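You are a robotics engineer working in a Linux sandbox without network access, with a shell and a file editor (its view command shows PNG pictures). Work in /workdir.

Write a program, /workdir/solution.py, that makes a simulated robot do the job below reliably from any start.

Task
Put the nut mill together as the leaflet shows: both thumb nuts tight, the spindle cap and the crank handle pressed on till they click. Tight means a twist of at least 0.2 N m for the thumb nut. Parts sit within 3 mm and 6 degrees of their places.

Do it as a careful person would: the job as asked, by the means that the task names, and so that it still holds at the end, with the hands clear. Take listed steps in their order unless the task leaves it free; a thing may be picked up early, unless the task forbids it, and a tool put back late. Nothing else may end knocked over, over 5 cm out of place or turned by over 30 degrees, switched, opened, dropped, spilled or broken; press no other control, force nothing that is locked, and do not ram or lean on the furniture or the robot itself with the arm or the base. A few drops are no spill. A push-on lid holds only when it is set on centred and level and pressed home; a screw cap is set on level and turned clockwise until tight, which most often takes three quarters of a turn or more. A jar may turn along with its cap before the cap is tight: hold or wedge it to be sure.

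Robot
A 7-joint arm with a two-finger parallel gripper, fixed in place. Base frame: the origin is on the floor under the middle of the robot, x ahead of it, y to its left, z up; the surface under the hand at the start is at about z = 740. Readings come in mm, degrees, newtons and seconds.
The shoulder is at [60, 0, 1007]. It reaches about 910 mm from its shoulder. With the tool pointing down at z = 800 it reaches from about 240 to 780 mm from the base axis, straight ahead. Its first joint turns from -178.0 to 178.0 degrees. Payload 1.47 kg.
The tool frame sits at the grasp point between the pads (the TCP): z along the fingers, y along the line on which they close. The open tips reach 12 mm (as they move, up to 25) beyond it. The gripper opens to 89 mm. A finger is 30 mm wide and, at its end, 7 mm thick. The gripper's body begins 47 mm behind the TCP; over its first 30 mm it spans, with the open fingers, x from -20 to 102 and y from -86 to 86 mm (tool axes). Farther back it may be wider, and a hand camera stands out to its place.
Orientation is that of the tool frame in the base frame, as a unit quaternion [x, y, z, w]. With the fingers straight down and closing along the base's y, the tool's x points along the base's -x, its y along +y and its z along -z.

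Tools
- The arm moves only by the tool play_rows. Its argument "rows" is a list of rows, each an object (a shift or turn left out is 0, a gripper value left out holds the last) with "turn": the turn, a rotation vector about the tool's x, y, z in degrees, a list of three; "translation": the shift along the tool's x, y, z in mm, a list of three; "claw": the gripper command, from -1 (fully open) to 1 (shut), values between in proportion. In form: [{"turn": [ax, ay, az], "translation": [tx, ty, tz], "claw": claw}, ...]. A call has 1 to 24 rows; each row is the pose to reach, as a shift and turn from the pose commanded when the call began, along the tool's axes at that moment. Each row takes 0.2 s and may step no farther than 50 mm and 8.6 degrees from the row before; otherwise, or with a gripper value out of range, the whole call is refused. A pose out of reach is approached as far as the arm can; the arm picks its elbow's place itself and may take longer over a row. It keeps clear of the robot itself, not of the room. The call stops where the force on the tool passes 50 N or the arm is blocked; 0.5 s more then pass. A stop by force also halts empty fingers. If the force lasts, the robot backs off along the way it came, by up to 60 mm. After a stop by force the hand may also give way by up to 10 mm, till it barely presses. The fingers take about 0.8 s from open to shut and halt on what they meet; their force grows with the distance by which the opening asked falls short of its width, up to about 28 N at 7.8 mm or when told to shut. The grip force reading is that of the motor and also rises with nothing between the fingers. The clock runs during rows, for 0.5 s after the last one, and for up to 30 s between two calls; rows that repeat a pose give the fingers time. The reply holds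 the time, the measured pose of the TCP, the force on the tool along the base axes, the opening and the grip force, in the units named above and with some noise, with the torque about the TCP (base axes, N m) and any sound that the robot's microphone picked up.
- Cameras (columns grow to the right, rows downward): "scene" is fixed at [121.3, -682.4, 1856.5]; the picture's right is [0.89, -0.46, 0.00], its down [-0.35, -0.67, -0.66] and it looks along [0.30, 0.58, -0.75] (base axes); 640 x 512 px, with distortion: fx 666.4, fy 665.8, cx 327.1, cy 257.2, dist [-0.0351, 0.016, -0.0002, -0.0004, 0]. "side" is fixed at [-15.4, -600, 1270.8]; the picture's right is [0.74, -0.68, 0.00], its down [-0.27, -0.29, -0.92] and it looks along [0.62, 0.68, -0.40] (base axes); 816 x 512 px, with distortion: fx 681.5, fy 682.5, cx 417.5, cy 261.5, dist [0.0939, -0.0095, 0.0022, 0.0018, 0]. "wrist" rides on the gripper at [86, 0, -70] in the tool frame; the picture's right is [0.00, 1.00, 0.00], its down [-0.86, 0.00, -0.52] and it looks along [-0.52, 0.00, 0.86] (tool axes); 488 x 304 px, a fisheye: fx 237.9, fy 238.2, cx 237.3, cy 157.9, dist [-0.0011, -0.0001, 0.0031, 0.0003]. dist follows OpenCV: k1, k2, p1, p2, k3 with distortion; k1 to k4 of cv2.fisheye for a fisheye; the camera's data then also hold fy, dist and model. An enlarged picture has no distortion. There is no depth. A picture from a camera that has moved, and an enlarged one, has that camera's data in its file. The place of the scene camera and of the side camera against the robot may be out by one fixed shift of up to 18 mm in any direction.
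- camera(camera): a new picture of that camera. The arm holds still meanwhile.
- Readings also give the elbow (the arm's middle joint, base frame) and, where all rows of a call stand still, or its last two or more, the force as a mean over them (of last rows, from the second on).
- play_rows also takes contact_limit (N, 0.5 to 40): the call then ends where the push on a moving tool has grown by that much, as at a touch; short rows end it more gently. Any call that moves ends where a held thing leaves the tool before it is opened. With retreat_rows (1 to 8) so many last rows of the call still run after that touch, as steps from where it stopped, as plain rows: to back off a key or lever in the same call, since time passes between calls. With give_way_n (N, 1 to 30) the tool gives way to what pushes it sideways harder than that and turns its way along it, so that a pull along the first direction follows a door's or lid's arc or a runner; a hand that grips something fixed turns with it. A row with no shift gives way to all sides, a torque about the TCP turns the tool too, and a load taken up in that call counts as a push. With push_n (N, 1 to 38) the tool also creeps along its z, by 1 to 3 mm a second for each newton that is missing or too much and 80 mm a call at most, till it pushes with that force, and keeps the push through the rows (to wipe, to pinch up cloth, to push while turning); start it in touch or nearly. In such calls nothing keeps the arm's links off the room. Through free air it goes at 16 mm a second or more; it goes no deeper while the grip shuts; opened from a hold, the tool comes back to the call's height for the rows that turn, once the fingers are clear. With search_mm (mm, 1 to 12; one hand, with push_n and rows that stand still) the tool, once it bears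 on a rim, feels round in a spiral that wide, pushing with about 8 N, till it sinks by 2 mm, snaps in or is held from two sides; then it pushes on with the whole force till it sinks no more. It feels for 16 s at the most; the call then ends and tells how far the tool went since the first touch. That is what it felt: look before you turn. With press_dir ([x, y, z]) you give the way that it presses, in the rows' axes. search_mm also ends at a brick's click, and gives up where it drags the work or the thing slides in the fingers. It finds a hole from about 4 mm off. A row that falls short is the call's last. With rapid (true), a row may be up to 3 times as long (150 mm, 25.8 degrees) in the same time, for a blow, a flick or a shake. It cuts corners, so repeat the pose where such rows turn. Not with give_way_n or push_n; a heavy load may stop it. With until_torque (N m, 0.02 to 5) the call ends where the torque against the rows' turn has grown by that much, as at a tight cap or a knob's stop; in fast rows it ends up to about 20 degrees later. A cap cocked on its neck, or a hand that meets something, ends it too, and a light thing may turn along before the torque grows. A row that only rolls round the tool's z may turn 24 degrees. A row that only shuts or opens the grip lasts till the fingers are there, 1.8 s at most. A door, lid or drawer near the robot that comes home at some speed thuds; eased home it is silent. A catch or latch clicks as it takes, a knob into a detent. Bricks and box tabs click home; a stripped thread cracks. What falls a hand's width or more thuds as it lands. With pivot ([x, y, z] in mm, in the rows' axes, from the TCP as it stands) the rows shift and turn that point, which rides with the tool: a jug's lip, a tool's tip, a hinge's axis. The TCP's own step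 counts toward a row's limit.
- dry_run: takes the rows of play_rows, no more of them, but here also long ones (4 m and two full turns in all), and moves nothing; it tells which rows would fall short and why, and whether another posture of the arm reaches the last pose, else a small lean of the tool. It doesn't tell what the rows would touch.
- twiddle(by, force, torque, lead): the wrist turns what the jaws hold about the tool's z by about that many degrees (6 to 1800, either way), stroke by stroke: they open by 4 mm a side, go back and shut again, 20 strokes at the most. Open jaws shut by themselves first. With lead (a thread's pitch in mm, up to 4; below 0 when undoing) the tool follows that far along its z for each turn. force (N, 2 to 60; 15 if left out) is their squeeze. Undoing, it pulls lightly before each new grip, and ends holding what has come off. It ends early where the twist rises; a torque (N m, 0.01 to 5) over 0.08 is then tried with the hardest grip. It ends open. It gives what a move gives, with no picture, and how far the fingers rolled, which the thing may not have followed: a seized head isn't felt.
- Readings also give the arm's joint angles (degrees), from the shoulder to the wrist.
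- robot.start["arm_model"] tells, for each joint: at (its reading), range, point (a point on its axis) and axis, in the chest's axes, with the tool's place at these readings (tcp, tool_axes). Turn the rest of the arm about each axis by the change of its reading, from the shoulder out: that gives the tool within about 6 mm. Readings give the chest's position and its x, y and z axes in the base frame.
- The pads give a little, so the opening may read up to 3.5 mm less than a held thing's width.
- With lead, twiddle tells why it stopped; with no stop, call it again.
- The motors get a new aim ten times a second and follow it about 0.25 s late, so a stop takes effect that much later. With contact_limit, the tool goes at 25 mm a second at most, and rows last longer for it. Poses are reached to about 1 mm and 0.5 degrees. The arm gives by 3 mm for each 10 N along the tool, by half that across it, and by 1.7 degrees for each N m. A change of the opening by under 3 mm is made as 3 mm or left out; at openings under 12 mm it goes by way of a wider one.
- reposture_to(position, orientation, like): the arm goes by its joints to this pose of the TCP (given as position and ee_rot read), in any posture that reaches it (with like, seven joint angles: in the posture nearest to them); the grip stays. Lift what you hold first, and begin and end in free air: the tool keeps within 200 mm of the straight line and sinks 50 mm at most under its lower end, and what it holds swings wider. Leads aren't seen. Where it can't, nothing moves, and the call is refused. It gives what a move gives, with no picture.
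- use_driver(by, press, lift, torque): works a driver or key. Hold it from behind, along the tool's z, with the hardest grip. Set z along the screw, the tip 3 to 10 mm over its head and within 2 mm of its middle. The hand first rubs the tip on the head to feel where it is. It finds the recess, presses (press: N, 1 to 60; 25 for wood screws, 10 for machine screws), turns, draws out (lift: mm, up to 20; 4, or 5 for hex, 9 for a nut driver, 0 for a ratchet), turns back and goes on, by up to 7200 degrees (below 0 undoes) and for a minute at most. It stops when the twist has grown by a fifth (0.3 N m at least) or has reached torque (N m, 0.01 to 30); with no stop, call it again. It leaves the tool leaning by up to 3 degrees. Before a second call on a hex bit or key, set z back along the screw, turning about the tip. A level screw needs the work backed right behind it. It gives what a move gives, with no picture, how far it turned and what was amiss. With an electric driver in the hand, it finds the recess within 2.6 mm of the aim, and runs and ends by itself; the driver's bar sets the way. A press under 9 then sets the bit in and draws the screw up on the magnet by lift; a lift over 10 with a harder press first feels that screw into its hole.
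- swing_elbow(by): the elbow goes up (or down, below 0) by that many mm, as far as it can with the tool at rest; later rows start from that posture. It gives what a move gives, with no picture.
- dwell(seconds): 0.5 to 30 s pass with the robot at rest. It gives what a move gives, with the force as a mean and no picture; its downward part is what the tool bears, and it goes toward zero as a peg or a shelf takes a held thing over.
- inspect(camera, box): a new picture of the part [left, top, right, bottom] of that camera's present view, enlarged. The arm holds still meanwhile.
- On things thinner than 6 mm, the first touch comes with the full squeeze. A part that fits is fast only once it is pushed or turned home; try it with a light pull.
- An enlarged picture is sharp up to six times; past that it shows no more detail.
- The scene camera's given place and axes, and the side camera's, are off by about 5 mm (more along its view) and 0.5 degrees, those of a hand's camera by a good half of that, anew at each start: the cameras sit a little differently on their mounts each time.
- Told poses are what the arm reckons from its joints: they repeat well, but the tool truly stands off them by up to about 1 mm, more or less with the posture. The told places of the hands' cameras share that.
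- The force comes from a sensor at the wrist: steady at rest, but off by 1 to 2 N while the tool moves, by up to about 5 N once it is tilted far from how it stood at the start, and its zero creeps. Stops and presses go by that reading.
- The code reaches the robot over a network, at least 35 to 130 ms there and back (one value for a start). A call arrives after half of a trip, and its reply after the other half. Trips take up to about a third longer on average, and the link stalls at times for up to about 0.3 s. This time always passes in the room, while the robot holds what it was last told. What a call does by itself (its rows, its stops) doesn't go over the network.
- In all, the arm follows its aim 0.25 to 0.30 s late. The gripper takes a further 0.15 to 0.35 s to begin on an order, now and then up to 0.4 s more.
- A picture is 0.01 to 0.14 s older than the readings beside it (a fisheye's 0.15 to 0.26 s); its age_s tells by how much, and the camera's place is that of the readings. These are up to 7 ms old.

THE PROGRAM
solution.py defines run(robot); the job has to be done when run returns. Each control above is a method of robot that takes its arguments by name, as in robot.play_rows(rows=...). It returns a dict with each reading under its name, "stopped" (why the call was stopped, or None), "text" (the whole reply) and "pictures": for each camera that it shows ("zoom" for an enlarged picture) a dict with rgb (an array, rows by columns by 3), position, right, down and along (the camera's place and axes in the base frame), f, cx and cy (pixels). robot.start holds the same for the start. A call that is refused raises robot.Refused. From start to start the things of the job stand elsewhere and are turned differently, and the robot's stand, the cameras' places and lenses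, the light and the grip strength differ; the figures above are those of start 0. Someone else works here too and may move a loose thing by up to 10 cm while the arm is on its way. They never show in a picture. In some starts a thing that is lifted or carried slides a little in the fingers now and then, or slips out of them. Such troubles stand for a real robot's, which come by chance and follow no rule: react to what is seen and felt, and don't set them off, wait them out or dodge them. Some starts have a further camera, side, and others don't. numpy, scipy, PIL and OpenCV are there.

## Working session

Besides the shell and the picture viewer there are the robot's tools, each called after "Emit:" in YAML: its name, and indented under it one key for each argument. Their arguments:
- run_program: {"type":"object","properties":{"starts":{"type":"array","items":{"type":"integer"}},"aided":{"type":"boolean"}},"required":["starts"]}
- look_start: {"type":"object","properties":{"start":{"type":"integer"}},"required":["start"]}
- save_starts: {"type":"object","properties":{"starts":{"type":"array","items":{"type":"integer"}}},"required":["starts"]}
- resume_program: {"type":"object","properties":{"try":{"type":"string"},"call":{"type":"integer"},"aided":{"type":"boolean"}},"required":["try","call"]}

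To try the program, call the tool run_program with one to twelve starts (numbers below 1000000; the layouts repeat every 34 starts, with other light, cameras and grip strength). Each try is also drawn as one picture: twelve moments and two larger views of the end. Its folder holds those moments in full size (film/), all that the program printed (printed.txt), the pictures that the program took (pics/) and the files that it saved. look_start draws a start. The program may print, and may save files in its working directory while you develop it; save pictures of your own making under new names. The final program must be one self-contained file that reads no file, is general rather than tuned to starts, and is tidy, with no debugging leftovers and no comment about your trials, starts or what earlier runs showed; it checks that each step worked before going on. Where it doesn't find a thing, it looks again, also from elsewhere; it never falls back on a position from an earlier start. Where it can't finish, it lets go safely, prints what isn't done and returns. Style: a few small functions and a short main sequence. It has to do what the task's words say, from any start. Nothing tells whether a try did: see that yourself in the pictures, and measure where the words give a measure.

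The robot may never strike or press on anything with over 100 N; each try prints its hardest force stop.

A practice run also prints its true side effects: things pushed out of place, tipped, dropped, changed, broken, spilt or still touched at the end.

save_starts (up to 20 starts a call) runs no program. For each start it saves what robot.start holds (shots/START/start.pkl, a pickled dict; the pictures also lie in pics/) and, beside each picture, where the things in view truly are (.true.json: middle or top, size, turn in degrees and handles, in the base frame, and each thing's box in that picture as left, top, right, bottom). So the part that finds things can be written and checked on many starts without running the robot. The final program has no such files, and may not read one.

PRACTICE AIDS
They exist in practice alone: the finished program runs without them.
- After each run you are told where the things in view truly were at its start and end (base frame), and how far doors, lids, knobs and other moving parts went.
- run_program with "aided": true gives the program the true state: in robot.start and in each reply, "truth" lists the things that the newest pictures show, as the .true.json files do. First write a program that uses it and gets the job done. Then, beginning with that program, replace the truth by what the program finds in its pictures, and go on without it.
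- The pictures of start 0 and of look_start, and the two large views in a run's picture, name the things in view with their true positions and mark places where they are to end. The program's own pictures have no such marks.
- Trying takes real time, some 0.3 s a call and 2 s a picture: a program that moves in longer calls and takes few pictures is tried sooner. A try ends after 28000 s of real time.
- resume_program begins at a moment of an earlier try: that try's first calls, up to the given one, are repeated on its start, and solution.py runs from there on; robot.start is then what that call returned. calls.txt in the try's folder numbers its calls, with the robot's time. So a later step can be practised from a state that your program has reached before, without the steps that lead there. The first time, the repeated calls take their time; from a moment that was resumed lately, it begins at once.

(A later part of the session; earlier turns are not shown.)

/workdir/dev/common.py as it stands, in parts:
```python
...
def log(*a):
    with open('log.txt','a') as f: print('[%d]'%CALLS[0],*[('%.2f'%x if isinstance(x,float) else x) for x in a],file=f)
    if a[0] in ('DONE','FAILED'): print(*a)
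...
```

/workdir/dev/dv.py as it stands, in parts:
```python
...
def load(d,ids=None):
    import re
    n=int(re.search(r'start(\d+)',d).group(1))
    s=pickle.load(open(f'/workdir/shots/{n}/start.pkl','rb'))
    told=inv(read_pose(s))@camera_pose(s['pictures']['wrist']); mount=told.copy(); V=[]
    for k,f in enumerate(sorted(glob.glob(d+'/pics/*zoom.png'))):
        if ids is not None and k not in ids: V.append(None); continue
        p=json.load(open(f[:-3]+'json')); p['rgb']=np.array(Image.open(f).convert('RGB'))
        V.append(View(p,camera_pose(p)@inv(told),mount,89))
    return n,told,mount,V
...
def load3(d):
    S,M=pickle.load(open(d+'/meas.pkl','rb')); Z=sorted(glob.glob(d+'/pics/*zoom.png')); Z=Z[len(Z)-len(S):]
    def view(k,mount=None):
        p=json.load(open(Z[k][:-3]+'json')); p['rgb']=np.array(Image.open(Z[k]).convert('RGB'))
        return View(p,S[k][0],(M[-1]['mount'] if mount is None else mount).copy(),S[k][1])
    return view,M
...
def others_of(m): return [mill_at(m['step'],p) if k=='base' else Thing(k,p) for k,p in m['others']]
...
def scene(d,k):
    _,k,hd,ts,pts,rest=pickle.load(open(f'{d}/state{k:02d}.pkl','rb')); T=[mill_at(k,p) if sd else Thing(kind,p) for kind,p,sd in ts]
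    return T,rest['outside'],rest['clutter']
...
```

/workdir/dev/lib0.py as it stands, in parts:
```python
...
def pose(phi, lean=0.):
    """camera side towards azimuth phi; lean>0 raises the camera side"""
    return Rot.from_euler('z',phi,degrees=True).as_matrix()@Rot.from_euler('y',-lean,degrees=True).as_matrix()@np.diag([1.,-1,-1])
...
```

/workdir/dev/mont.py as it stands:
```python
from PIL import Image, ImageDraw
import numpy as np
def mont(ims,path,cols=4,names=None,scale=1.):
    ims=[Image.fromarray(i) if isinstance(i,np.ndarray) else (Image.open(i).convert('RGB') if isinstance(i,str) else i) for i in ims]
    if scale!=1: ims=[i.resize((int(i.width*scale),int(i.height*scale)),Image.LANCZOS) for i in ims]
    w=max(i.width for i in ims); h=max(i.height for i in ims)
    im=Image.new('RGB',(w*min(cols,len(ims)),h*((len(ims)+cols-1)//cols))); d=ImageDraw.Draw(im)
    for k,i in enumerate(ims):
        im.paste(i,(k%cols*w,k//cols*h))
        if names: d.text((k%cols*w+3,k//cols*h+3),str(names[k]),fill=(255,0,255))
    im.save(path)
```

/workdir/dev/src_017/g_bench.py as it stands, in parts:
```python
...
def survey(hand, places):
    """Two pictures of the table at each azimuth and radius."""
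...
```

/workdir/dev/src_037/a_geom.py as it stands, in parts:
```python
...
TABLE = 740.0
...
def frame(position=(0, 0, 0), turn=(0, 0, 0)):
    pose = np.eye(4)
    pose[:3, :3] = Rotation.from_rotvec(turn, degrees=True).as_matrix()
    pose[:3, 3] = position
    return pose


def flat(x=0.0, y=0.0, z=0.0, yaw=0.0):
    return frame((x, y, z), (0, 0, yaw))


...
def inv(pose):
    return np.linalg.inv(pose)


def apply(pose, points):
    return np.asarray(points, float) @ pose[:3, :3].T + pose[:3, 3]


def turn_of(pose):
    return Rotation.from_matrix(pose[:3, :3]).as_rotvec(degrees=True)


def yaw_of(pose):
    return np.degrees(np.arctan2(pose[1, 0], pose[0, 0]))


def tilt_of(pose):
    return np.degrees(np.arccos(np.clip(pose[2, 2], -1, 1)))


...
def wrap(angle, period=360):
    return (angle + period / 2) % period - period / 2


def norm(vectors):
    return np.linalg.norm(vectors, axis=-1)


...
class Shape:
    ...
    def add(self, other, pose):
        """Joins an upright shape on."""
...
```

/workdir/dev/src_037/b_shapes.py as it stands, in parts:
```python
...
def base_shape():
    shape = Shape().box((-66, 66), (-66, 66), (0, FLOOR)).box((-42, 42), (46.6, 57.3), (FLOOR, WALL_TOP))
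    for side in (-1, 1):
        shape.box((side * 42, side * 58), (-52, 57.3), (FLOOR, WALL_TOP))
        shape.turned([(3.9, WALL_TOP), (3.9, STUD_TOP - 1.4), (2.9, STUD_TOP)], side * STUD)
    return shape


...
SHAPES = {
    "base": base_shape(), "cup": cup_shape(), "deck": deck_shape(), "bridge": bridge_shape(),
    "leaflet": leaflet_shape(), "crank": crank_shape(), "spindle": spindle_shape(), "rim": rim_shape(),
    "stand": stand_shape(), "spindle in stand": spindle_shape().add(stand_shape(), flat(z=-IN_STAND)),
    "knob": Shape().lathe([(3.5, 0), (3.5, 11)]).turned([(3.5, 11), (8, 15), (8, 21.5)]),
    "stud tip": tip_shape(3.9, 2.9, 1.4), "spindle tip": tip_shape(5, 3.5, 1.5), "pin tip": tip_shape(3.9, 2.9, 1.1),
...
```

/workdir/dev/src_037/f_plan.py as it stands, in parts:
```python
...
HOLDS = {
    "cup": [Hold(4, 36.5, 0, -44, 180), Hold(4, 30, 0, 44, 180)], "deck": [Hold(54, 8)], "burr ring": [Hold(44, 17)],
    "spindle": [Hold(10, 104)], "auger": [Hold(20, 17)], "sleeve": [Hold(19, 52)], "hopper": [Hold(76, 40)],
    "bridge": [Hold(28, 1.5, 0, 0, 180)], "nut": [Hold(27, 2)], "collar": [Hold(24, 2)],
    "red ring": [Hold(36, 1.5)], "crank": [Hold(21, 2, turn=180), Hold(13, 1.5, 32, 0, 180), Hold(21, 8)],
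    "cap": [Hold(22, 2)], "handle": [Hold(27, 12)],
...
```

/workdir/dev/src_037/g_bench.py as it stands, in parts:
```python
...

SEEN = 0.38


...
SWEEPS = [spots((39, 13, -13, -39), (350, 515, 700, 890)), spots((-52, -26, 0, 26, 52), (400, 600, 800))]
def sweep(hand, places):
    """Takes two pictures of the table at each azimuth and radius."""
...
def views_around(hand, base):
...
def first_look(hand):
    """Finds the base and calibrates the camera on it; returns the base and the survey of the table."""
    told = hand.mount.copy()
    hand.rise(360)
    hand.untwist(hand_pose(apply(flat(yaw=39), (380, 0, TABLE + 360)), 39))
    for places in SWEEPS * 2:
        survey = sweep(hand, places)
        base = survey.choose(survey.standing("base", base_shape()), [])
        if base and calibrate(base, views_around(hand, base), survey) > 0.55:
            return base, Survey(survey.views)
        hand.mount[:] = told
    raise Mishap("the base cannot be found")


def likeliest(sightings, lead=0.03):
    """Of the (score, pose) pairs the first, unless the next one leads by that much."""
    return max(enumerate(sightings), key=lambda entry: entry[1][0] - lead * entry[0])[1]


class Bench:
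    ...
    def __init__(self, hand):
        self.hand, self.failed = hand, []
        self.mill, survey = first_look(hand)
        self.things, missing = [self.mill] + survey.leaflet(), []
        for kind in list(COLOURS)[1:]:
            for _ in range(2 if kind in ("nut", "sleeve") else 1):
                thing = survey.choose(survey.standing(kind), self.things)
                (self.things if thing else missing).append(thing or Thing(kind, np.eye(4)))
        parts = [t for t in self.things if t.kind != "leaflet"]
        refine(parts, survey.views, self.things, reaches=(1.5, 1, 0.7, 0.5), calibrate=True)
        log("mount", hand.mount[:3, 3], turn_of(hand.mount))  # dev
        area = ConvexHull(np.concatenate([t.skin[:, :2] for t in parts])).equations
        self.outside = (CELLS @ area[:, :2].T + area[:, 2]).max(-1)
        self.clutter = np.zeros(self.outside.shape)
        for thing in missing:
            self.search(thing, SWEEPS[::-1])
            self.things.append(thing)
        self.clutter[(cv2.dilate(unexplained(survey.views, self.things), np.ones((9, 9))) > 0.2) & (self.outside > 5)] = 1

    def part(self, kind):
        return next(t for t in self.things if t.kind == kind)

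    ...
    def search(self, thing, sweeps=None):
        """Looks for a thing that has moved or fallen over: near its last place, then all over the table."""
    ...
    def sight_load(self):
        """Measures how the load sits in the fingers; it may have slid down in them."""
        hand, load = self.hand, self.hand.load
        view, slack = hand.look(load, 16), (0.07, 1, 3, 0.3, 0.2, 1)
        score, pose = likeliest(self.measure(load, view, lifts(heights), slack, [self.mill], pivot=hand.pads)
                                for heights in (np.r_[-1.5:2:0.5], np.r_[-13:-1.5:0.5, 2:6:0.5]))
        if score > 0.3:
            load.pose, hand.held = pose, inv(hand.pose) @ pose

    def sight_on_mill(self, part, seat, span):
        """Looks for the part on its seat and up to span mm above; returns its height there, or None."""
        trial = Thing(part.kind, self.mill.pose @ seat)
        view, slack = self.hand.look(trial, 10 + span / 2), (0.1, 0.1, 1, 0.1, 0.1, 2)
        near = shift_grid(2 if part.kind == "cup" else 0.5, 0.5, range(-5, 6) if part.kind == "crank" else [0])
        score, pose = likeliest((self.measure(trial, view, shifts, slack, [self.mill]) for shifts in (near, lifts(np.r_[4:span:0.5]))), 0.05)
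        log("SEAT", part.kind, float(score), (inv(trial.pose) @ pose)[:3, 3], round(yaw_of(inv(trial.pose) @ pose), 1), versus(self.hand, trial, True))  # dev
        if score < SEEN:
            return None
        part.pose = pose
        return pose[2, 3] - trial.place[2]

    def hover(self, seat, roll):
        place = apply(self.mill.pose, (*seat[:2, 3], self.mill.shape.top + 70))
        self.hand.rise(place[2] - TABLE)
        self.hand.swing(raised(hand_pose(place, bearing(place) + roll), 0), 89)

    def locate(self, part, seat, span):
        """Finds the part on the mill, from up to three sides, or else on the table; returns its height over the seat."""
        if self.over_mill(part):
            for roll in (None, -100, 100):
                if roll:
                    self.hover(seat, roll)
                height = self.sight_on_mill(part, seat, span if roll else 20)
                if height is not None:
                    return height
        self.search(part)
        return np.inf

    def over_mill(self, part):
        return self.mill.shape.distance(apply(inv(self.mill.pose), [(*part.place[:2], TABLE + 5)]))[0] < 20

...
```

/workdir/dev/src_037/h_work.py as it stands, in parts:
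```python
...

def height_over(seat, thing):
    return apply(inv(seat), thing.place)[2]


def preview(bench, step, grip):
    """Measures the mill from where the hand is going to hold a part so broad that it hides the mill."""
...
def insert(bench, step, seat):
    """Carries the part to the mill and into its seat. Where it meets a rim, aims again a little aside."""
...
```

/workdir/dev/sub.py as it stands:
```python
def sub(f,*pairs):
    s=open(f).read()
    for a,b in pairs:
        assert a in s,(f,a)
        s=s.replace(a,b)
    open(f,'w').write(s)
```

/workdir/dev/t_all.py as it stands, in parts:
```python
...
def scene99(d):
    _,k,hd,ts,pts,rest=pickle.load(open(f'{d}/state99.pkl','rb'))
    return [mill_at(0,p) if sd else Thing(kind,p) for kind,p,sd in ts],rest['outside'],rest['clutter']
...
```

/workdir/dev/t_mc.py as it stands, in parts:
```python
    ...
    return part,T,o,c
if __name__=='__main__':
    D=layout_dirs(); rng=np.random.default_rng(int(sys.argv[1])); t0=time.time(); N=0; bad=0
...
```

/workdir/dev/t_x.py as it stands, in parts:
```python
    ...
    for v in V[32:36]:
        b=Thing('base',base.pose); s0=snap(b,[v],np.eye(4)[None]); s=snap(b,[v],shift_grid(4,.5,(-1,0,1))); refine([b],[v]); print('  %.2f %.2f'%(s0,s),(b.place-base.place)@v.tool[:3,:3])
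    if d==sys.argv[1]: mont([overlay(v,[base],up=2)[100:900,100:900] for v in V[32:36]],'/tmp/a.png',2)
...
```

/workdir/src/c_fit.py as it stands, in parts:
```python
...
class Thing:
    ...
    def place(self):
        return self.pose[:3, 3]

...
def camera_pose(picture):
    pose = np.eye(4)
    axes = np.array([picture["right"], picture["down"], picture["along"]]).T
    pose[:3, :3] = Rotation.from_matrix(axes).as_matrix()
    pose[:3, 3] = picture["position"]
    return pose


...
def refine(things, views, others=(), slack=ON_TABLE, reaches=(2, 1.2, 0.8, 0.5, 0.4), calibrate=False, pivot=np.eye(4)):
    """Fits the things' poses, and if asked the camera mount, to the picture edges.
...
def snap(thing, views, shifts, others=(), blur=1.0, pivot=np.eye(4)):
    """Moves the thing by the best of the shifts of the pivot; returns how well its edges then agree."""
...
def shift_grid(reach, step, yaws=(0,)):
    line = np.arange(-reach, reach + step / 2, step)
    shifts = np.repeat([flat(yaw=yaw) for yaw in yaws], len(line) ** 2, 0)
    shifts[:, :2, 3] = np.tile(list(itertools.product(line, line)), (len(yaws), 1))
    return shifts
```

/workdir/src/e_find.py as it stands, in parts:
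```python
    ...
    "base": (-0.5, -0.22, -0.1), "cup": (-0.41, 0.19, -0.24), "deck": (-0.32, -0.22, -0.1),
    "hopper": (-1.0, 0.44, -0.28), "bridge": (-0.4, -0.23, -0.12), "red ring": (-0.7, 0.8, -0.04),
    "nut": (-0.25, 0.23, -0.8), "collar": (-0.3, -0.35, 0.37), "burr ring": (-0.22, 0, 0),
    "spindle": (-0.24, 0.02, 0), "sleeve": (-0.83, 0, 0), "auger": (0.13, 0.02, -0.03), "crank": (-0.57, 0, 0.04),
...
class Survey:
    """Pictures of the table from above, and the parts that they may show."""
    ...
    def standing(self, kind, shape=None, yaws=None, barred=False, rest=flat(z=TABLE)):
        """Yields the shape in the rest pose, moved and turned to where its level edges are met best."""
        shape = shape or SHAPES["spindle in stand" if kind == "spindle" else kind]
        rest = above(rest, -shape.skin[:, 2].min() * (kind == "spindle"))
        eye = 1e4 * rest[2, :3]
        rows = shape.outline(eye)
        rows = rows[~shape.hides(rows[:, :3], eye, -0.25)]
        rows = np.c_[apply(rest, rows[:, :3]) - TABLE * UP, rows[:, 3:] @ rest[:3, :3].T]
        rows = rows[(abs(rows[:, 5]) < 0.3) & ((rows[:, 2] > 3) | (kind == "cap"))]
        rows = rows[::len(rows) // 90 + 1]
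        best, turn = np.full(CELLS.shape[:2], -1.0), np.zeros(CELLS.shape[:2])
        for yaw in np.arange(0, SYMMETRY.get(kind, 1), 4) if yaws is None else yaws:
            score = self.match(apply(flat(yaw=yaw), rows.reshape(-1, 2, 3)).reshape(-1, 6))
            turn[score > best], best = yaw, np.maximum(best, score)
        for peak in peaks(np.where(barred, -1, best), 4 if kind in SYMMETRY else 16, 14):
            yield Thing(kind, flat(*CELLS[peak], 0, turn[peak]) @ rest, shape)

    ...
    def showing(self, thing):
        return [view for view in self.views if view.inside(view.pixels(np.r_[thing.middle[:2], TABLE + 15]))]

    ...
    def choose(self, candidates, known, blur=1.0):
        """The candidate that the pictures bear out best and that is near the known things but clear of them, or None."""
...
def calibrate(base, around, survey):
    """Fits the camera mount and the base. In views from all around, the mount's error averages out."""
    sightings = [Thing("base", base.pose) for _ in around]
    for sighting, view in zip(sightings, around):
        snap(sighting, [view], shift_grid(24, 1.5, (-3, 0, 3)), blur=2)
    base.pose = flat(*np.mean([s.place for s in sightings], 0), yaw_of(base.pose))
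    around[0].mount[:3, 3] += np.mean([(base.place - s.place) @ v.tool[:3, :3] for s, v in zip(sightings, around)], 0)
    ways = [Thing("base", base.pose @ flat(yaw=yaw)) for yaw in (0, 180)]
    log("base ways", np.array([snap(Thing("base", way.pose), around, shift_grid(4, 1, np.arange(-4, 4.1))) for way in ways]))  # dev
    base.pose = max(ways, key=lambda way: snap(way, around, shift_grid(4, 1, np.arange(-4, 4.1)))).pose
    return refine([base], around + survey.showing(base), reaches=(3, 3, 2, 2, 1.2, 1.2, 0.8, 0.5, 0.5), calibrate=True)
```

View /tmp/a.png

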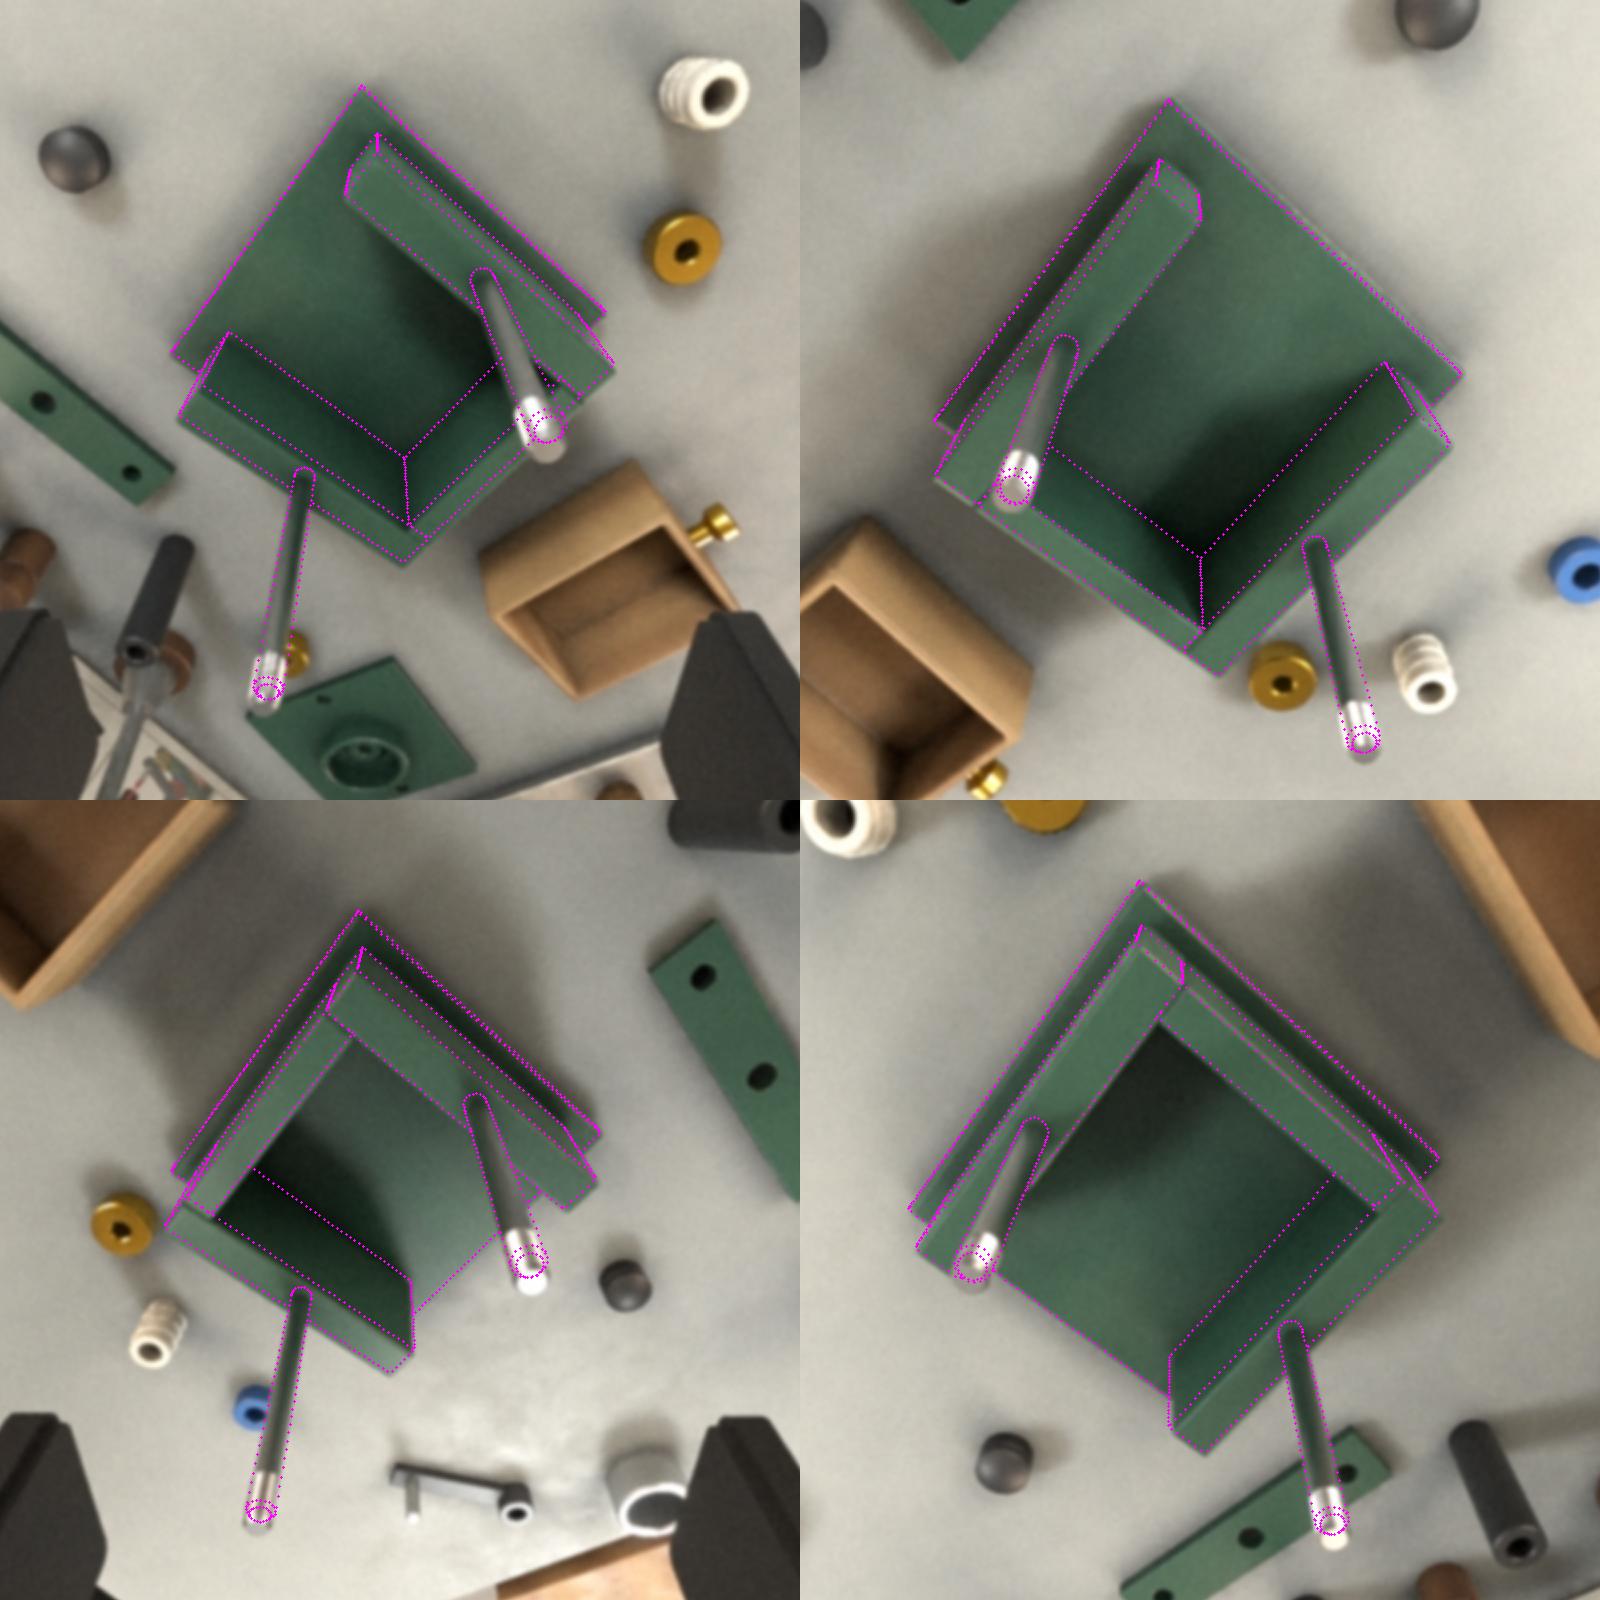

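```bash
cd /workdir && cat > dev/t_cal2.py <<'EOF'
from dv import *
import time
R=(3,3,2,2,1.2,1.2,.8,.5,.5)
def setup(d):
    view,M=load3(d); S,_=pickle.load(open(d+'/meas.pkl','rb'))
    zs=sorted(glob.glob(d+'/pics/*zoom.png')); pj=json.load(open(zs[0][:-3]+'json'))
    told=inv(S[0][0])@camera_pose(pj); mount=told.copy()
    f=d+'/state99.pkl'; T,_,_=scene(d,0) if False else (None,0,0)
    _,k,hd,ts,pts,rest=pickle.load(open(f,'rb'))
    T=[Thing('base',p,base_shape()) if sd else Thing(kind,p,SHAPES['spindle in stand'] if kind=='spindle' else None) for kind,p,sd in ts]
    V=[view(k) for k in range(36)]
    for v in V: v.mount=mount
    return view,M,told,mount,V,T
def fmt(m,ref): x=inv(ref)@m; return '%s%s'%((m[:3,3]-ref[:3,3]).round(1),turn_of(x).round(2))
if __name__=='__main__':
  for d in sys.argv[1:]:
    view,M,told,mount,V,T=setup(d); sv=Survey(V[:32]); around=V[32:]
    b=Thing('base',T[0].pose@flat(1,1),base_shape())
    m1=calibrate(b,around,sv); first=mount.copy(); ms=[]
    for it in range(3): ms.append(refine([b],around+sv.showing(b),reaches=R,calibrate=True))
    conv=mount.copy(); T[0].pose=b.pose
    parts=[t for t in T if t.kind!='leaflet']
    refine(parts,sv.views,T,reaches=(2,1.5,1,.7))
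    refine(parts,V,T,reaches=(1.5,1,.7,.5),calibrate=True); joint=mount.copy()
    print(d[5:].replace('_start',' '),'%.2f %.2f'%(m1,ms[-1]),'told',fmt(told,conv),'first',fmt(first,conv),'got',fmt(M[0]['mount'],conv),'joint',fmt(joint,conv),flush=True)
EOF
(python3 dev/t_cal2.py runs/038_start* > /tmp/c1.txt &  python3 dev/t_cal2.py runs/037_start* > /tmp/c2.txt; wait); cat /tmp/c1.txt /tmp/c2.txt | tr -s ' ' | sed 's/\[ /[/g; s/ \]/]/g'
```

```text
038 215 0.85 0.85 told [0.4 0.5 -1.4][0.05 -0.15 0.16] first [-0. 0.1 -0.1][0.01 -0.02 0.01] got [0.7 -0.5 -0.6][-0.04 0.03 0.] joint [0.4 -0.2 -0.4][-0.1 0.03 0.04]
038 216 0.58 0.81 told [2.6 1. -9.3][0.44 0.1 0.27] first [-1.5 -1. -7.2][0.54 0.26 0.26] got [-2.6 -1.3 -6.2][0.63 0.26 0.25] joint [0.3 -0. -0.5][-0.05 0. 0.03]
038 217 0.89 0.88 told [-3.3 -0.4 0.4][-0.34 0.06 -0.19] first [0. -0.1 0.][-0. 0.01 -0.] got [2. 0.7 -1.][-0.08 -0.08 0.02] joint [0.6 0.3 -0.5][-0.11 -0.06 -0.01]
038 218 0.88 0.88 told [-0.6 -2.3 2.9][-0.25 0.01 0.12] first [0. -0. 0.][-0. 0. 0.] got [0.7 -1.1 -0.8][-0.06 0.05 -0.02] joint [0.6 -0.1 -0.6][-0.11 0.02 0.05]
038 219 0.88 0.87 told [-2.4 -1.8 2.7][0.1 -0.27 -0.06] first [-0.1 -0.1 -0.1][0.02 0.03 -0.] got [1. 0. -1.][-0.04 -0. 0.07] joint [0.5 -0. -0.8][-0.07 -0.01 0.06]
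038 220 0.87 0.87 told [0.6 -2.2 1.6][0.18 0.04 -0.13] first [0. 0. 0.][0. -0. -0.] got [0.6 -1.1 -0.6][-0.07 0.05 -0.05] joint [0.6 -0. -0.4][-0.12 0.01 0.02]
038 221 0.76 0.89 told [-2.7 2.9 7.6][-0.01 0.02 -0.18] first [0.4 0.7 2.1][-0.14 -0.14 -0.07] got [2.4 0.7 2.2][-0.38 -0.08 -0.03] joint [0.4 -0.2 -0.6][-0.07 0.05 0.04]
038 222 0.82 0.82 told [-4.2 -1.8 -1.6][-0.07 0.34 0.27] first [-0.1 -0.1 -0.1][0.03 0.01 0.] got [-0.3 -0.5 -0.6][-0.06 0.06 -0.01] joint [0.3 -0.1 -0.7][-0.04 0.04 -0.01]
038 223 0.85 0.85 told [-4.3 0.2 2.1][0.18 0.09 -0.12] first [-0.1 -0. 0.1][0.01 0.01 -0.01] got [0.3 -0.2 -0.8][-0.05 0.02 -0.02] joint [0.3 0.1 -0.7][-0.03 0.01 0.01]
038 224 0.83 0.83 told [2.9 3.1 -2.4][0.14 0.03 -0.13] first [0.1 0.2 0.3][-0.03 -0.04 -0.04] got [0.4 0.8 -0.][-0.13 -0.02 0.] joint [0.4 0. -0.2][-0.08 0.02 -0.03]
038 225 0.79 0.79 told [4.1 0.2 -2.][0.05 0.13 0.05] first [-0. -0. -0.][0. 0. 0.] got [0.9 0.1 -0.8][-0.03 -0.02 0.] joint [0.4 0.1 -0.4][-0.08 -0.02 -0.01]
038 226 0.92 0.92 told [-1.7 2.4 0.6][-0.09 -0.31 0.01] first [0. 0. 0.][-0. -0.01 0.01] got [0.3 0.4 -0.3][-0.06 -0.06 0.01] joint [0.5 0.3 -0.2][-0.1 -0.05 0.]
037 204 0.89 0.89 told [-4.4 0.4 -0.4][-0.05 -0.06 0.06] first [-0. 0. -0.][0.01 -0.01 0.] got [0.3 -0. -0.7][0.01 -0.02 -0.01] joint [0.1 0.1 -0.5][-0.03 -0.01 0.]
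037 205 0.92 0.92 told [-1.6 0.8 -0.4][-0.06 -0.35 0.01] first [0. 0. 0.][-0. -0. -0.] got [1.2 -0.2 -0.6][-0.06 -0.04 -0.07] joint [0.5 0.3 -0.3][-0.1 -0.04 -0.03]
037 206 0.83 0.83 told [-1.1 -3.4 -2.7][0.07 -0.22 0.11] first [0. 0.1 -0.1][0. -0.02 0.01] got [1.1 -0.4 -0.9][0.02 0.04 -0.02] joint [0. -0.1 -0.7][0.02 0.03 0.]
037 207 0.82 0.82 told [0.2 -0.4 3.1][-0.23 0.03 0.04] first [-0.1 -0. 0.][0.01 0. -0.01] got [1.2 -0.4 -0.8][-0.04 0.01 -0.13] joint [0.3 0.2 -0.5][-0.04 -0. -0.05]
037 208 0.81 0.81 told [0.5 1. 0.6][0.12 -0.36 -0.11] first [0. 0. 0.][-0. -0. -0.] got [0.1 0. -0.6][0.02 -0.01 -0.05] joint [-0. 0.1 -0.4][0.01 -0.01 -0.02]
037 209 0.87 0.87 told [0.3 1.8 -1.9][-0.52 -0.16 0.27] first [0.1 0.1 -0.][-0.02 -0.01 0.] got [0.8 0.6 -0.6][-0.09 -0.02 0.03] joint [0.6 -0. -0.5][-0.1 0.01 -0.01]
037 210 0.82 0.81 told [2.3 3.7 2.9][0.09 -0.07 -0.21] first [-0. 0. 0.][0. -0. -0.] got [0.6 0.1 -0.7][-0. -0.02 -0.07] joint [0.3 0.1 -0.4][-0.06 -0.01 -0.03]
037 211 0.88 0.88 told [-4.9 -3. 2.6][-0.13 -0.3 -0.05] first [0. -0. 0.][-0.01 -0. 0.] got [1.2 0.4 -0.8][-0.11 -0.01 0.07] joint [0.7 -0.1 -0.6][-0.11 0.02 0.06]
037 212 0.85 0.85 told [4.4 -0.2 -1.4][-0.21 0.05 -0.2] first [0. -0. -0.][-0. 0. -0.] got [1.1 -0.4 -0.7][-0.11 0.03 0.] joint [0.6 -0.2 -0.6][-0.1 0.03 0.01]
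037 213 0.90 0.90 told [-3.6 -2.2 4.9][-0.26 -0. -0.02] first [0.2 -0.1 0.3][-0.06 0.01 -0.] got [1. -0.6 -0.7][-0.1 0.01 -0.03] joint [0.4 -0. -0.7][-0.08 0. 0.01]
037 214 0.88 0.88 told [0.1 3.5 -0.2][-0.11 -0.12 -0.04] first [0. 0. 0.][-0. -0.01 -0.] got [1.2 -0.2 -1.][-0.05 -0.03 -0.07] joint [0.4 0.2 -0.7][-0.08 -0.04 -0.02]
037 94 0.84 0.84 told [4.9 -2. -0.9][0.56 -0.22 -0.25] first [-0. 0. -0.][0.01 -0.01 -0.] got [-0.6 0.1 -0.9][0.03 -0.04 0.01] joint [0.1 0.1 -0.9][0.01 -0.02 0.02]
```

```bash
cd /workdir && cat > dev/t_cal3.py <<'EOF'
from t_cal2 import *
import dv
def cal(base, around, survey, plan):
    sightings = [Thing("base", base.pose) for _ in around]
    for sighting, view in zip(sightings, around):
        snap(sighting, [view], shift_grid(24, 1.5, (-3, 0, 3)), blur=2)
    base.pose = flat(*np.mean([s.place for s in sightings], 0), yaw_of(base.pose))
    around[0].mount[:3, 3] += np.mean([(base.place - s.place) @ v.tool[:3, :3] for s, v in zip(sightings, around)], 0)
    ways = [Thing("base", base.pose @ flat(yaw=yaw)) for yaw in (0, 180)]
    sc=[snap(way, around, shift_grid(4, 1, np.arange(-4, 4.1))) for way in ways]
    base.pose=ways[int(np.argmax(sc))].pose
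    for r in plan: met=refine([base], around + survey.showing(base), reaches=r, calibrate=True)
    return met,sc
for d in sys.argv[1:]:
    view,M,told,mount,V,T=setup(d); sv=Survey(V[:32]); around=V[32:]
    b=Thing('base',T[0].pose,base_shape()); cal(b,around,sv,[R]*4); conv=mount.copy(); bp=b.pose
    for dz in (-15,-11,11,15):
        start=conv@frame((1.5,-1.5,dz),(0.3,-0.3,0.1))
        mount[:]=start; t0=time.time(); sv=Survey(V[:32]); c=list(sv.standing('base',base_shape()))
        s=[snap(Thing('base',c[0].pose),sv.showing(c[0]),shift_grid(4*bl,bl,np.arange(-2,3)*bl),[],bl) for bl in (1,2)]
        out='%s dz %d find %.2f %.2f off %.0f'%(d[-3:],dz,*s,norm(c[0].place-bp[:3,3]))
        for plan in ([R]*5,[(6,6,5,5,4,4,3,3)]*2+[R]*2):
            mount[:]=start; b=Thing('base',c[0].pose,base_shape()); t0=time.time(); met,sc=cal(b,around,sv,plan)
            out+=' | met %.2f err %.1f yaw %.0f (%.2f %.2f) %.0fs'%(met,norm((mount-conv)[:3,3]),wrap(yaw_of(b.pose)-yaw_of(bp)),*sc,time.time()-t0)
        print(out,flush=True)
EOF
(python3 dev/t_cal3.py runs/038_start216 runs/038_start225 runs/037_start208 > /tmp/c1.txt 2>&1 &  python3 dev/t_cal3.py runs/038_start221 runs/037_start210 runs/038_start222 > /tmp/c2.txt 2>&1; wait); cat /tmp/c1.txt /tmp/c2.txt
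```

```text
216 dz -15 find 0.38 0.45 off 8 | met 0.80 err 0.4 yaw -0 (0.44 0.35) 6s | met 0.81 err 0.0 yaw 0 (0.44 0.35) 4s
216 dz -11 find 0.45 0.51 off 8 | met 0.81 err 0.0 yaw -0 (0.52 0.38) 5s | met 0.81 err 0.0 yaw -0 (0.52 0.38) 4s
216 dz 11 find 0.36 0.43 off 2 | met 0.81 err 0.0 yaw 0 (0.38 0.32) 5s | met 0.81 err 0.0 yaw 0 (0.38 0.32) 4s
216 dz 15 find 0.32 0.39 off 2 | met 0.46 err 14.5 yaw 0 (0.36 0.32) 4s | met 0.63 err 3.3 yaw -0 (0.36 0.32) 4s
225 dz -15 find 0.15 0.19 off 247 | met 0.21 err 15.3 yaw 93 (0.18 0.15) 2s | met 0.23 err 11.1 yaw 93 (0.18 0.15) 2s
225 dz -11 find 0.47 0.55 off 8 | met 0.79 err 0.0 yaw 0 (0.54 0.41) 4s | met 0.79 err 0.0 yaw 0 (0.54 0.41) 4s
225 dz 11 find 0.15 0.21 off 593 | met 0.31 err 11.2 yaw -96 (0.00 0.00) 1s | met 0.32 err 14.7 yaw -96 (0.00 0.00) 1s
225 dz 15 find 0.15 0.21 off 591 | met 0.32 err 20.2 yaw -97 (0.00 0.00) 1s | met 0.32 err 14.5 yaw -96 (0.00 0.00) 1s
208 dz -15 find 0.39 0.48 off 10 | met 0.81 err 0.0 yaw -0 (0.48 0.38) 5s | met 0.81 err 0.0 yaw 0 (0.48 0.38) 4s
208 dz -11 find 0.44 0.53 off 8 | met 0.81 err 0.0 yaw 0 (0.53 0.40) 5s | met 0.81 err 0.0 yaw 0 (0.53 0.40) 4s
208 dz 11 find 0.40 0.46 off 7 | met 0.81 err 0.0 yaw 0 (0.41 0.36) 6s | met 0.81 err 0.0 yaw 0 (0.41 0.36) 5s
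208 dz 15 find 0.36 0.43 off 7 | met 0.81 err 0.0 yaw 0 (0.36 0.34) 7s | met 0.81 err 0.0 yaw -0 (0.36 0.34) 5s
221 dz -15 find 0.40 0.47 off 14 | met 0.89 err 0.0 yaw 0 (0.47 0.36) 5s | met 0.89 err 0.0 yaw 0 (0.47 0.36) 4s
221 dz -11 find 0.45 0.52 off 8 | met 0.89 err 0.0 yaw 0 (0.55 0.41) 4s | met 0.89 err 0.0 yaw 0 (0.55 0.41) 4s
221 dz 11 find 0.35 0.43 off 3 | met 0.89 err 0.0 yaw -0 (0.43 0.32) 4s | met 0.89 err 0.0 yaw 0 (0.43 0.32) 3s
221 dz 15 find 0.33 0.41 off 4 | met 0.76 err 2.1 yaw -0 (0.36 0.31) 4s | met 0.89 err 0.0 yaw 0 (0.36 0.31) 4s
210 dz -15 find 0.40 0.48 off 7 | met 0.81 err 0.0 yaw -0 (0.47 0.38) 4s | met 0.82 err 0.0 yaw -0 (0.47 0.38) 3s
210 dz -11 find 0.46 0.51 off 7 | met 0.81 err 0.0 yaw -0 (0.50 0.39) 4s | met 0.82 err 0.0 yaw -0 (0.50 0.39) 3s
210 dz 11 find 0.34 0.40 off 6 | met 0.81 err 0.0 yaw -0 (0.42 0.33) 3s | met 0.82 err 0.0 yaw -0 (0.42 0.33) 3s
210 dz 15 find 0.31 0.39 off 9 | met 0.81 err 0.2 yaw -0 (0.37 0.33) 4s | met 0.81 err 0.0 yaw 0 (0.37 0.33) 3s
222 dz -15 find 0.35 0.42 off 9 | met 0.68 err 3.0 yaw -0 (0.44 0.36) 4s | met 0.82 err 0.0 yaw 0 (0.44 0.36) 3s
222 dz -11 find 0.39 0.48 off 7 | met 0.82 err 0.0 yaw 0 (0.49 0.39) 4s | met 0.82 err 0.0 yaw 0 (0.49 0.39) 5s
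222 dz 11 find 0.37 0.43 off 2 | met 0.82 err 0.0 yaw 0 (0.41 0.34) 5s | met 0.82 err 0.0 yaw 0 (0.41 0.34) 4s
222 dz 15 find 0.29 0.37 off 7 | met 0.82 err 0.1 yaw 0 (0.36 0.31) 6s | met 0.82 err 0.0 yaw 0 (0.36 0.31) 5s
```

```bash
cd /workdir && cat > dev/t_edit.py <<'EOF'
import sys; sys.path.insert(0,'dev')
from sub import sub
sub('src/e_find.py',
('''    return refine([base], around + survey.showing(base), reaches=(3, 3, 2, 2, 1.2, 1.2, 0.8, 0.5, 0.5), calibrate=True)
''','''    for reaches in [(6, 6, 5, 5, 4, 4, 3, 3)] * 2 + [(3, 3, 2, 2, 1.2, 1.2, 0.8, 0.5, 0.5)] * 3:
        met = refine([base], around + survey.showing(base), reaches=reaches, calibrate=True)
    log("calibrated", float(met), around[0].mount[:3, 3], turn_of(around[0].mount))  # dev
    return met
'''))
sub('src/g_bench.py',
('''    """Finds the base and calibrates the camera on it; returns the base and the survey of the table."""
''','''    """Finds the base and calibrates the camera on it; returns the base, the views of it and the survey of the table."""
'''),
('''    for places in SWEEPS * 2:
        survey = sweep(hand, places)
        base = survey.choose(survey.standing("base", base_shape()), [])
        if base and calibrate(base, views_around(hand, base), survey) > 0.55:
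            return base, Survey(survey.views)
        hand.mount[:] = told
''','''    for places in SWEEPS * 2:
        views = sweep(hand, places).views
        for along in (0, 8, -8):  # the camera's given place is least sure along its view
            hand.mount[:], survey = told @ flat(z=along), Survey(views)
            base = survey.choose(survey.standing("base", base_shape()), [])
            if base and calibrate(base, around := views_around(hand, base), survey) > 0.66:
                return base, around, Survey(views)
'''),
('''        self.mill, survey = first_look(hand)
''','''        self.mill, around, survey = first_look(hand)
'''),
('''        refine(parts, survey.views, self.things, reaches''','''        refine(parts, survey.views + around, self.things, reaches'''))
EOF
python3 dev/t_edit.py; cat > dev/t_cal4.py <<'EOF'
from t_cal2 import *
for d in sys.argv[1:]:
    view,M,told,mount,V,T=setup(d); sv=Survey(V[:32]); around=V[32:]
    b=Thing('base',T[0].pose@flat(1,1),base_shape())
    met=calibrate(b,around,sv); conv=mount.copy(); T[0].pose=b.pose
    parts=[t for t in T if t.kind!='leaflet']
    refine(parts,sv.views,T,reaches=(2,1.5,1,.7))
    refine(parts,V,T,reaches=(1.5,1,.7,.5),calibrate=True); joint=mount.copy()
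    out=d[9:].replace('start','')+' %.2f'%met
    for name,mt in (('got',M[0]['mount']),('conv',conv),('joint',joint)):
        ys=[];seen=set();D=[];last={}
        for m in M:
            if m['kind'] in ('nut','collar','red ring','sleeve','burr ring','auger') and m['score']>0.5 and m['shot'] not in seen and tilt_of(m['after'])<10:
                v=view(m['shot'],mt); t=Thing(m['kind'],m['after'])
                if m['load'] and (m['step'],'l') not in seen:
                    seen.add((m['step'],'l')); refine([t],[v],[],(0.07,3,3,.3,.2,1),(2,1.5,1,.7,.5,.4),pivot=m['pads']); ys.append((inv(v.tool)@t.pose)[1,3])
                elif not m['load'] and abs(t.place[2]-TABLE)<.1:
                    seen.add(m['shot']); refine([t],[v],others_of(m),reaches=(2,1.5,1,.7,.5,.4)); h=v.tool[2,3]-TABLE
                    if h>250: last[m['step']]=t.place.copy()
                    elif m['step'] in last and h<90 and (m['step'],'n') not in seen: seen.add((m['step'],'n')); D.append((t.place-last[m['step']])@v.tool[:3,:3])
        out+=' | %s y %.2f nf %s'%(name,np.median(ys),np.median(D,0)[:2].round(2))
    print(out,flush=True)
EOF
(python3 dev/t_cal4.py runs/038_start{218,220,217,224,219,215} runs/035_start{83,90} > /tmp/c1.txt 2>&1 &  python3 dev/t_cal4.py runs/037_start{213,205,211,206,209,214} runs/035_start{96,84} > /tmp/c2.txt 2>&1; wait); cat /tmp/c1.txt /tmp/c2.txt | tr -s ' '
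```

```text
numpy/_core/fromnumeric.py:3860: RuntimeWarning: Mean of empty slice.
 return _methods._mean(a, axis=axis, dtype=dtype,
numpy/_core/_methods.py:144: RuntimeWarning: invalid value encountered in scalar divide
 ret = ret.dtype.type(ret / rcount)
218 0.88 | got y nan nf [-0.37 0.21] | conv y nan nf [-0.21 0.34] | joint y nan nf [-0.05 0.18]
220 0.87 | got y nan nf [ 0.07 -0.39] | conv y nan nf [ 0.33 -0.35] | joint y nan nf [ 0.35 -0.41]
217 0.88 | got y nan nf [ 0.14 -0.26] | conv y nan nf [ 0.37 -0.48] | joint y nan nf [ 0.45 -0.3 ]
224 0.83 | got y nan nf [0.02 0.02] | conv y nan nf [-0.37 -0.03] | joint y nan nf [-0.21 -0.03]
219 0.87 | got y nan nf [0.13 0.17] | conv y nan nf [0.6 0.31] | joint y nan nf [0.43 0.2 ]
215 0.85 | got y nan nf [-0.02 -0.12] | conv y nan nf [0.1 0.01] | joint y nan nf [ 0.21 -0.16]
83 0.80 | got y nan nf [ 0.39 -0.19] | conv y nan nf [ 0.93 -0.16] | joint y nan nf [ 0.56 -0.16]
90 0.84 | got y nan nf [-0.03 -0.86] | conv y nan nf [ 0.18 -1. ] | joint y nan nf [ 0.14 -0.98]
numpy/_core/fromnumeric.py:3860: RuntimeWarning: Mean of empty slice.
 return _methods._mean(a, axis=axis, dtype=dtype,
numpy/_core/_methods.py:144: RuntimeWarning: invalid value encountered in scalar divide
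 ret = ret.dtype.type(ret / rcount)
213 0.90 | got y nan nf [0.39 0.15] | conv y nan nf [0.44 0.08] | joint y nan nf [0.33 0.06]
205 0.92 | got y nan nf [-0.12 -0.03] | conv y nan nf [-0.09 -0.28] | joint y nan nf [ 0.09 -0.09]
211 0.88 | got y nan nf [0.31 0.02] | conv y nan nf [0.46 0.16] | joint y nan nf [ 0.48 -0.04]
206 0.83 | got y nan nf [0.25 0.14] | conv y nan nf [0.69 0.23] | joint y nan nf [0.25 0.1 ]
209 0.87 | got y nan nf [-0.1 -0.1] | conv y nan nf [-0.13 -0.08] | joint y nan nf [-0.01 -0.08]
214 0.88 | got y nan nf [ 0.41 -0.35] | conv y nan nf [ 0.89 -0.61] | joint y nan nf [ 0.71 -0.43]
96 0.83 | got y nan nf [-0.24 -0.11] | conv y nan nf [ 0.12 -0.08] | joint y nan nf [-0.03 -0.16]
84 0.81 | got y nan nf [0.35 0.03] | conv y nan nf [ 0.76 -0.12] | joint y nan nf [ 0.84 -0.04]
```

```bash
cd /workdir && cat > dev/t_cal4.py <<'EOF'
from t_cal2 import *
for d in sys.argv[1:]:
    view,M,told,mount,V,T=setup(d); sv=Survey(V[:32]); around=V[32:]; S,_=pickle.load(open(d+'/meas.pkl','rb'))
    b=Thing('base',T[0].pose,base_shape()); mount[:]=M[0]['mount']
    for _ in range(2): met=refine([b],around+sv.showing(b),reaches=R,calibrate=True)
    conv=mount.copy(); T[0].pose=b.pose
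    parts=[t for t in T if t.kind!='leaflet']
    refine(parts,sv.views,T,reaches=(2,1.5,1,.7))
    refine(parts,V,T,reaches=(1.5,1,.7,.5),calibrate=True); joint=mount.copy()
    out=d[9:].replace('start','')+' %.2f'%met
    L={}
    for m in M:
        if m['kind'] in ('nut','collar','red ring','sleeve','burr ring') and m['score']>0.5 and m['after'][2,3]>TABLE+100 and abs(S[m['shot']][1]-HOLDS[m['kind']][0].width)<2: L.setdefault(m['step'],m)
    for name,mt in (('got',M[0]['mount']),('conv',conv),('joint',joint)):
        ys=[]
        for m in L.values():
            v=view(m['shot'],mt); t=Thing(m['kind'],m['after'])
            refine([t],[v],[],(3,3,3,.01,.01,1),(2,1.5,1,.7,.5,.4,.4)); ys.append((inv(v.tool)@t.pose)[:2,3])
        out+=' | %s %s'%(name,np.median(ys,0).round(2))
    print(out,len(L),flush=True)
EOF
(python3 dev/t_cal4.py runs/038_start{218,220,217,224,219,215} > /tmp/c1.txt 2>&1 &  python3 dev/t_cal4.py runs/037_start{213,205,211,206,209,214} > /tmp/c2.txt 2>&1; wait); cat /tmp/c1.txt /tmp/c2.txt | tr -s ' '
```

```text
218 0.88 | got [ 0.34 -0.65] | conv [-0.24 0.28] | joint [0.15 0.2 ] 7
220 0.87 | got [-0.11 -0.69] | conv [-0.54 0.27] | joint [-0.09 0.27] 7
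217 0.88 | got [0.39 0.4 ] | conv [-1.53 -0.15] | joint [-1.11 0. ] 7
224 0.83 | got [-0.11 0.8 ] | conv [-0.33 0.05] | joint [-0.02 0.11] 7
219 0.87 | got [0.16 0.45] | conv [-0.77 0.48] | joint [-0.36 0.41] 7
215 0.85 | got [ 0.03 -0.27] | conv [-0.62 0.1 ] | joint [-0.27 -0.02] 7
213 0.90 | got [-0.05 -0.51] | conv [-0.92 0. ] | joint [-0.61 -0.05] 7
205 0.92 | got [ 0.43 -0.18] | conv [-0.75 0.04] | joint [-0.31 0.22] 7
211 0.88 | got [0.18 0.58] | conv [-0.91 0.25] | joint [-0.4 0.14] 7
206 0.83 | got [-0.18 -0.14] | conv [-1.26 0.12] | joint [-1.23 0.07] 7
209 0.87 | got [-0.17 0.45] | conv [-0.89 -0.07] | joint [-0.38 -0.09] 7
214 0.88 | got [-0.22 -0.41] | conv [-1.27 -0.2 ] | joint [-1.07 -0.04] 7
```

```bash
cd /workdir && cat > dev/t_edit.py <<'EOF'
import sys; sys.path.insert(0,'dev')
from sub import sub
sub('src/g_bench.py',
('''SEEN = 0.38
''','''SEEN, FAINT = 0.38, 0.3
'''),
('''        if score > 0.3:
            load.pose, hand.held''','''        if score > FAINT:
            load.pose, hand.held'''),
('''            if score > 0.3:
                return yaw_of''','''            if score > FAINT:
                return yaw_of'''),
('''        """Looks for the part on its seat and up to span mm above; returns its height there, or None."""
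''','''        """How well the part is seen on its seat or up to span mm above, and in which pose."""
'''),
('''        if score < SEEN:
            return None
        part.pose = pose
        return pose[2, 3] - trial.place[2]
''','''        return score, pose
'''),
('''        if self.over_mill(part):
            for roll in (None, -100, 100):
                if roll:
                    self.hover(seat, roll)
                height = self.sight_on_mill(part, seat, span if roll else 20)
                if height is not None:
                    return height
        self.search(part)
        return np.inf
''','''        score, pose = self.sight_on_mill(part, seat, 20) if self.over_mill(part) else (0, None)
        for roll in (-100, 100):
            if pose is not None and score < SEEN:
                self.hover(seat, roll)
                score, pose = likeliest([(score, pose), self.sight_on_mill(part, seat, span)], 0)
        if score < SEEN:
            try:
                self.search(part)
                return np.inf
            except Mishap:
                if score < FAINT:
                    raise
        part.pose = pose
        return height_over(self.mill.pose @ seat, part)
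'''))
sub('src/h_work.py',
('''def height_over(seat, thing):
    return apply(inv(seat), thing.place)[2]


''',''))
sub('src/g_bench.py',
('''def likeliest(''','''def height_over(seat, thing):
    return apply(inv(seat), thing.place)[2]


def likeliest('''))
EOF
python3 dev/t_edit.py; cat > dev/t_x.py <<'EOF'
from t_cal2 import *
d='runs/038_start221'
view,M,told,mount,V,T=setup(d); sv=Survey(V[:32]); around=V[32:]
b=Thing('base',T[0].pose,base_shape()); print(calibrate(b,around,sv)); T[0].pose=b.pose
parts=[t for t in T if t.kind!='leaflet']; refine(parts,V,T,reaches=(1.5,1,.7,.5),calibrate=True)
for m in M:
    if m['call'] in (244,247,250) and m['score']>0.33:
        v=view(m['shot'],mount); o=others_of(m); t=Thing('spindle',m['before'])
        snap(t,[v],shift_grid(2,.5),o); refine([t],[v],o,(0.1,.1,1,.1,.1,2)); print(m['call'],m['score'],snap(t,[v],np.eye(4)[None],o,.7))
EOF
python3 dev/t_x.py; bash dev/build.sh dev/common.py dev/m_full.py && bash dev/lint.sh; cp -r src dev/src_039
```

```text
0.89080006
244 0.3784850228310628 0.6154629922074684
247 0.3355462689025613 0.5525436405748878
250 0.3459833231749227 0.5387189466977401
undefined: set()
```

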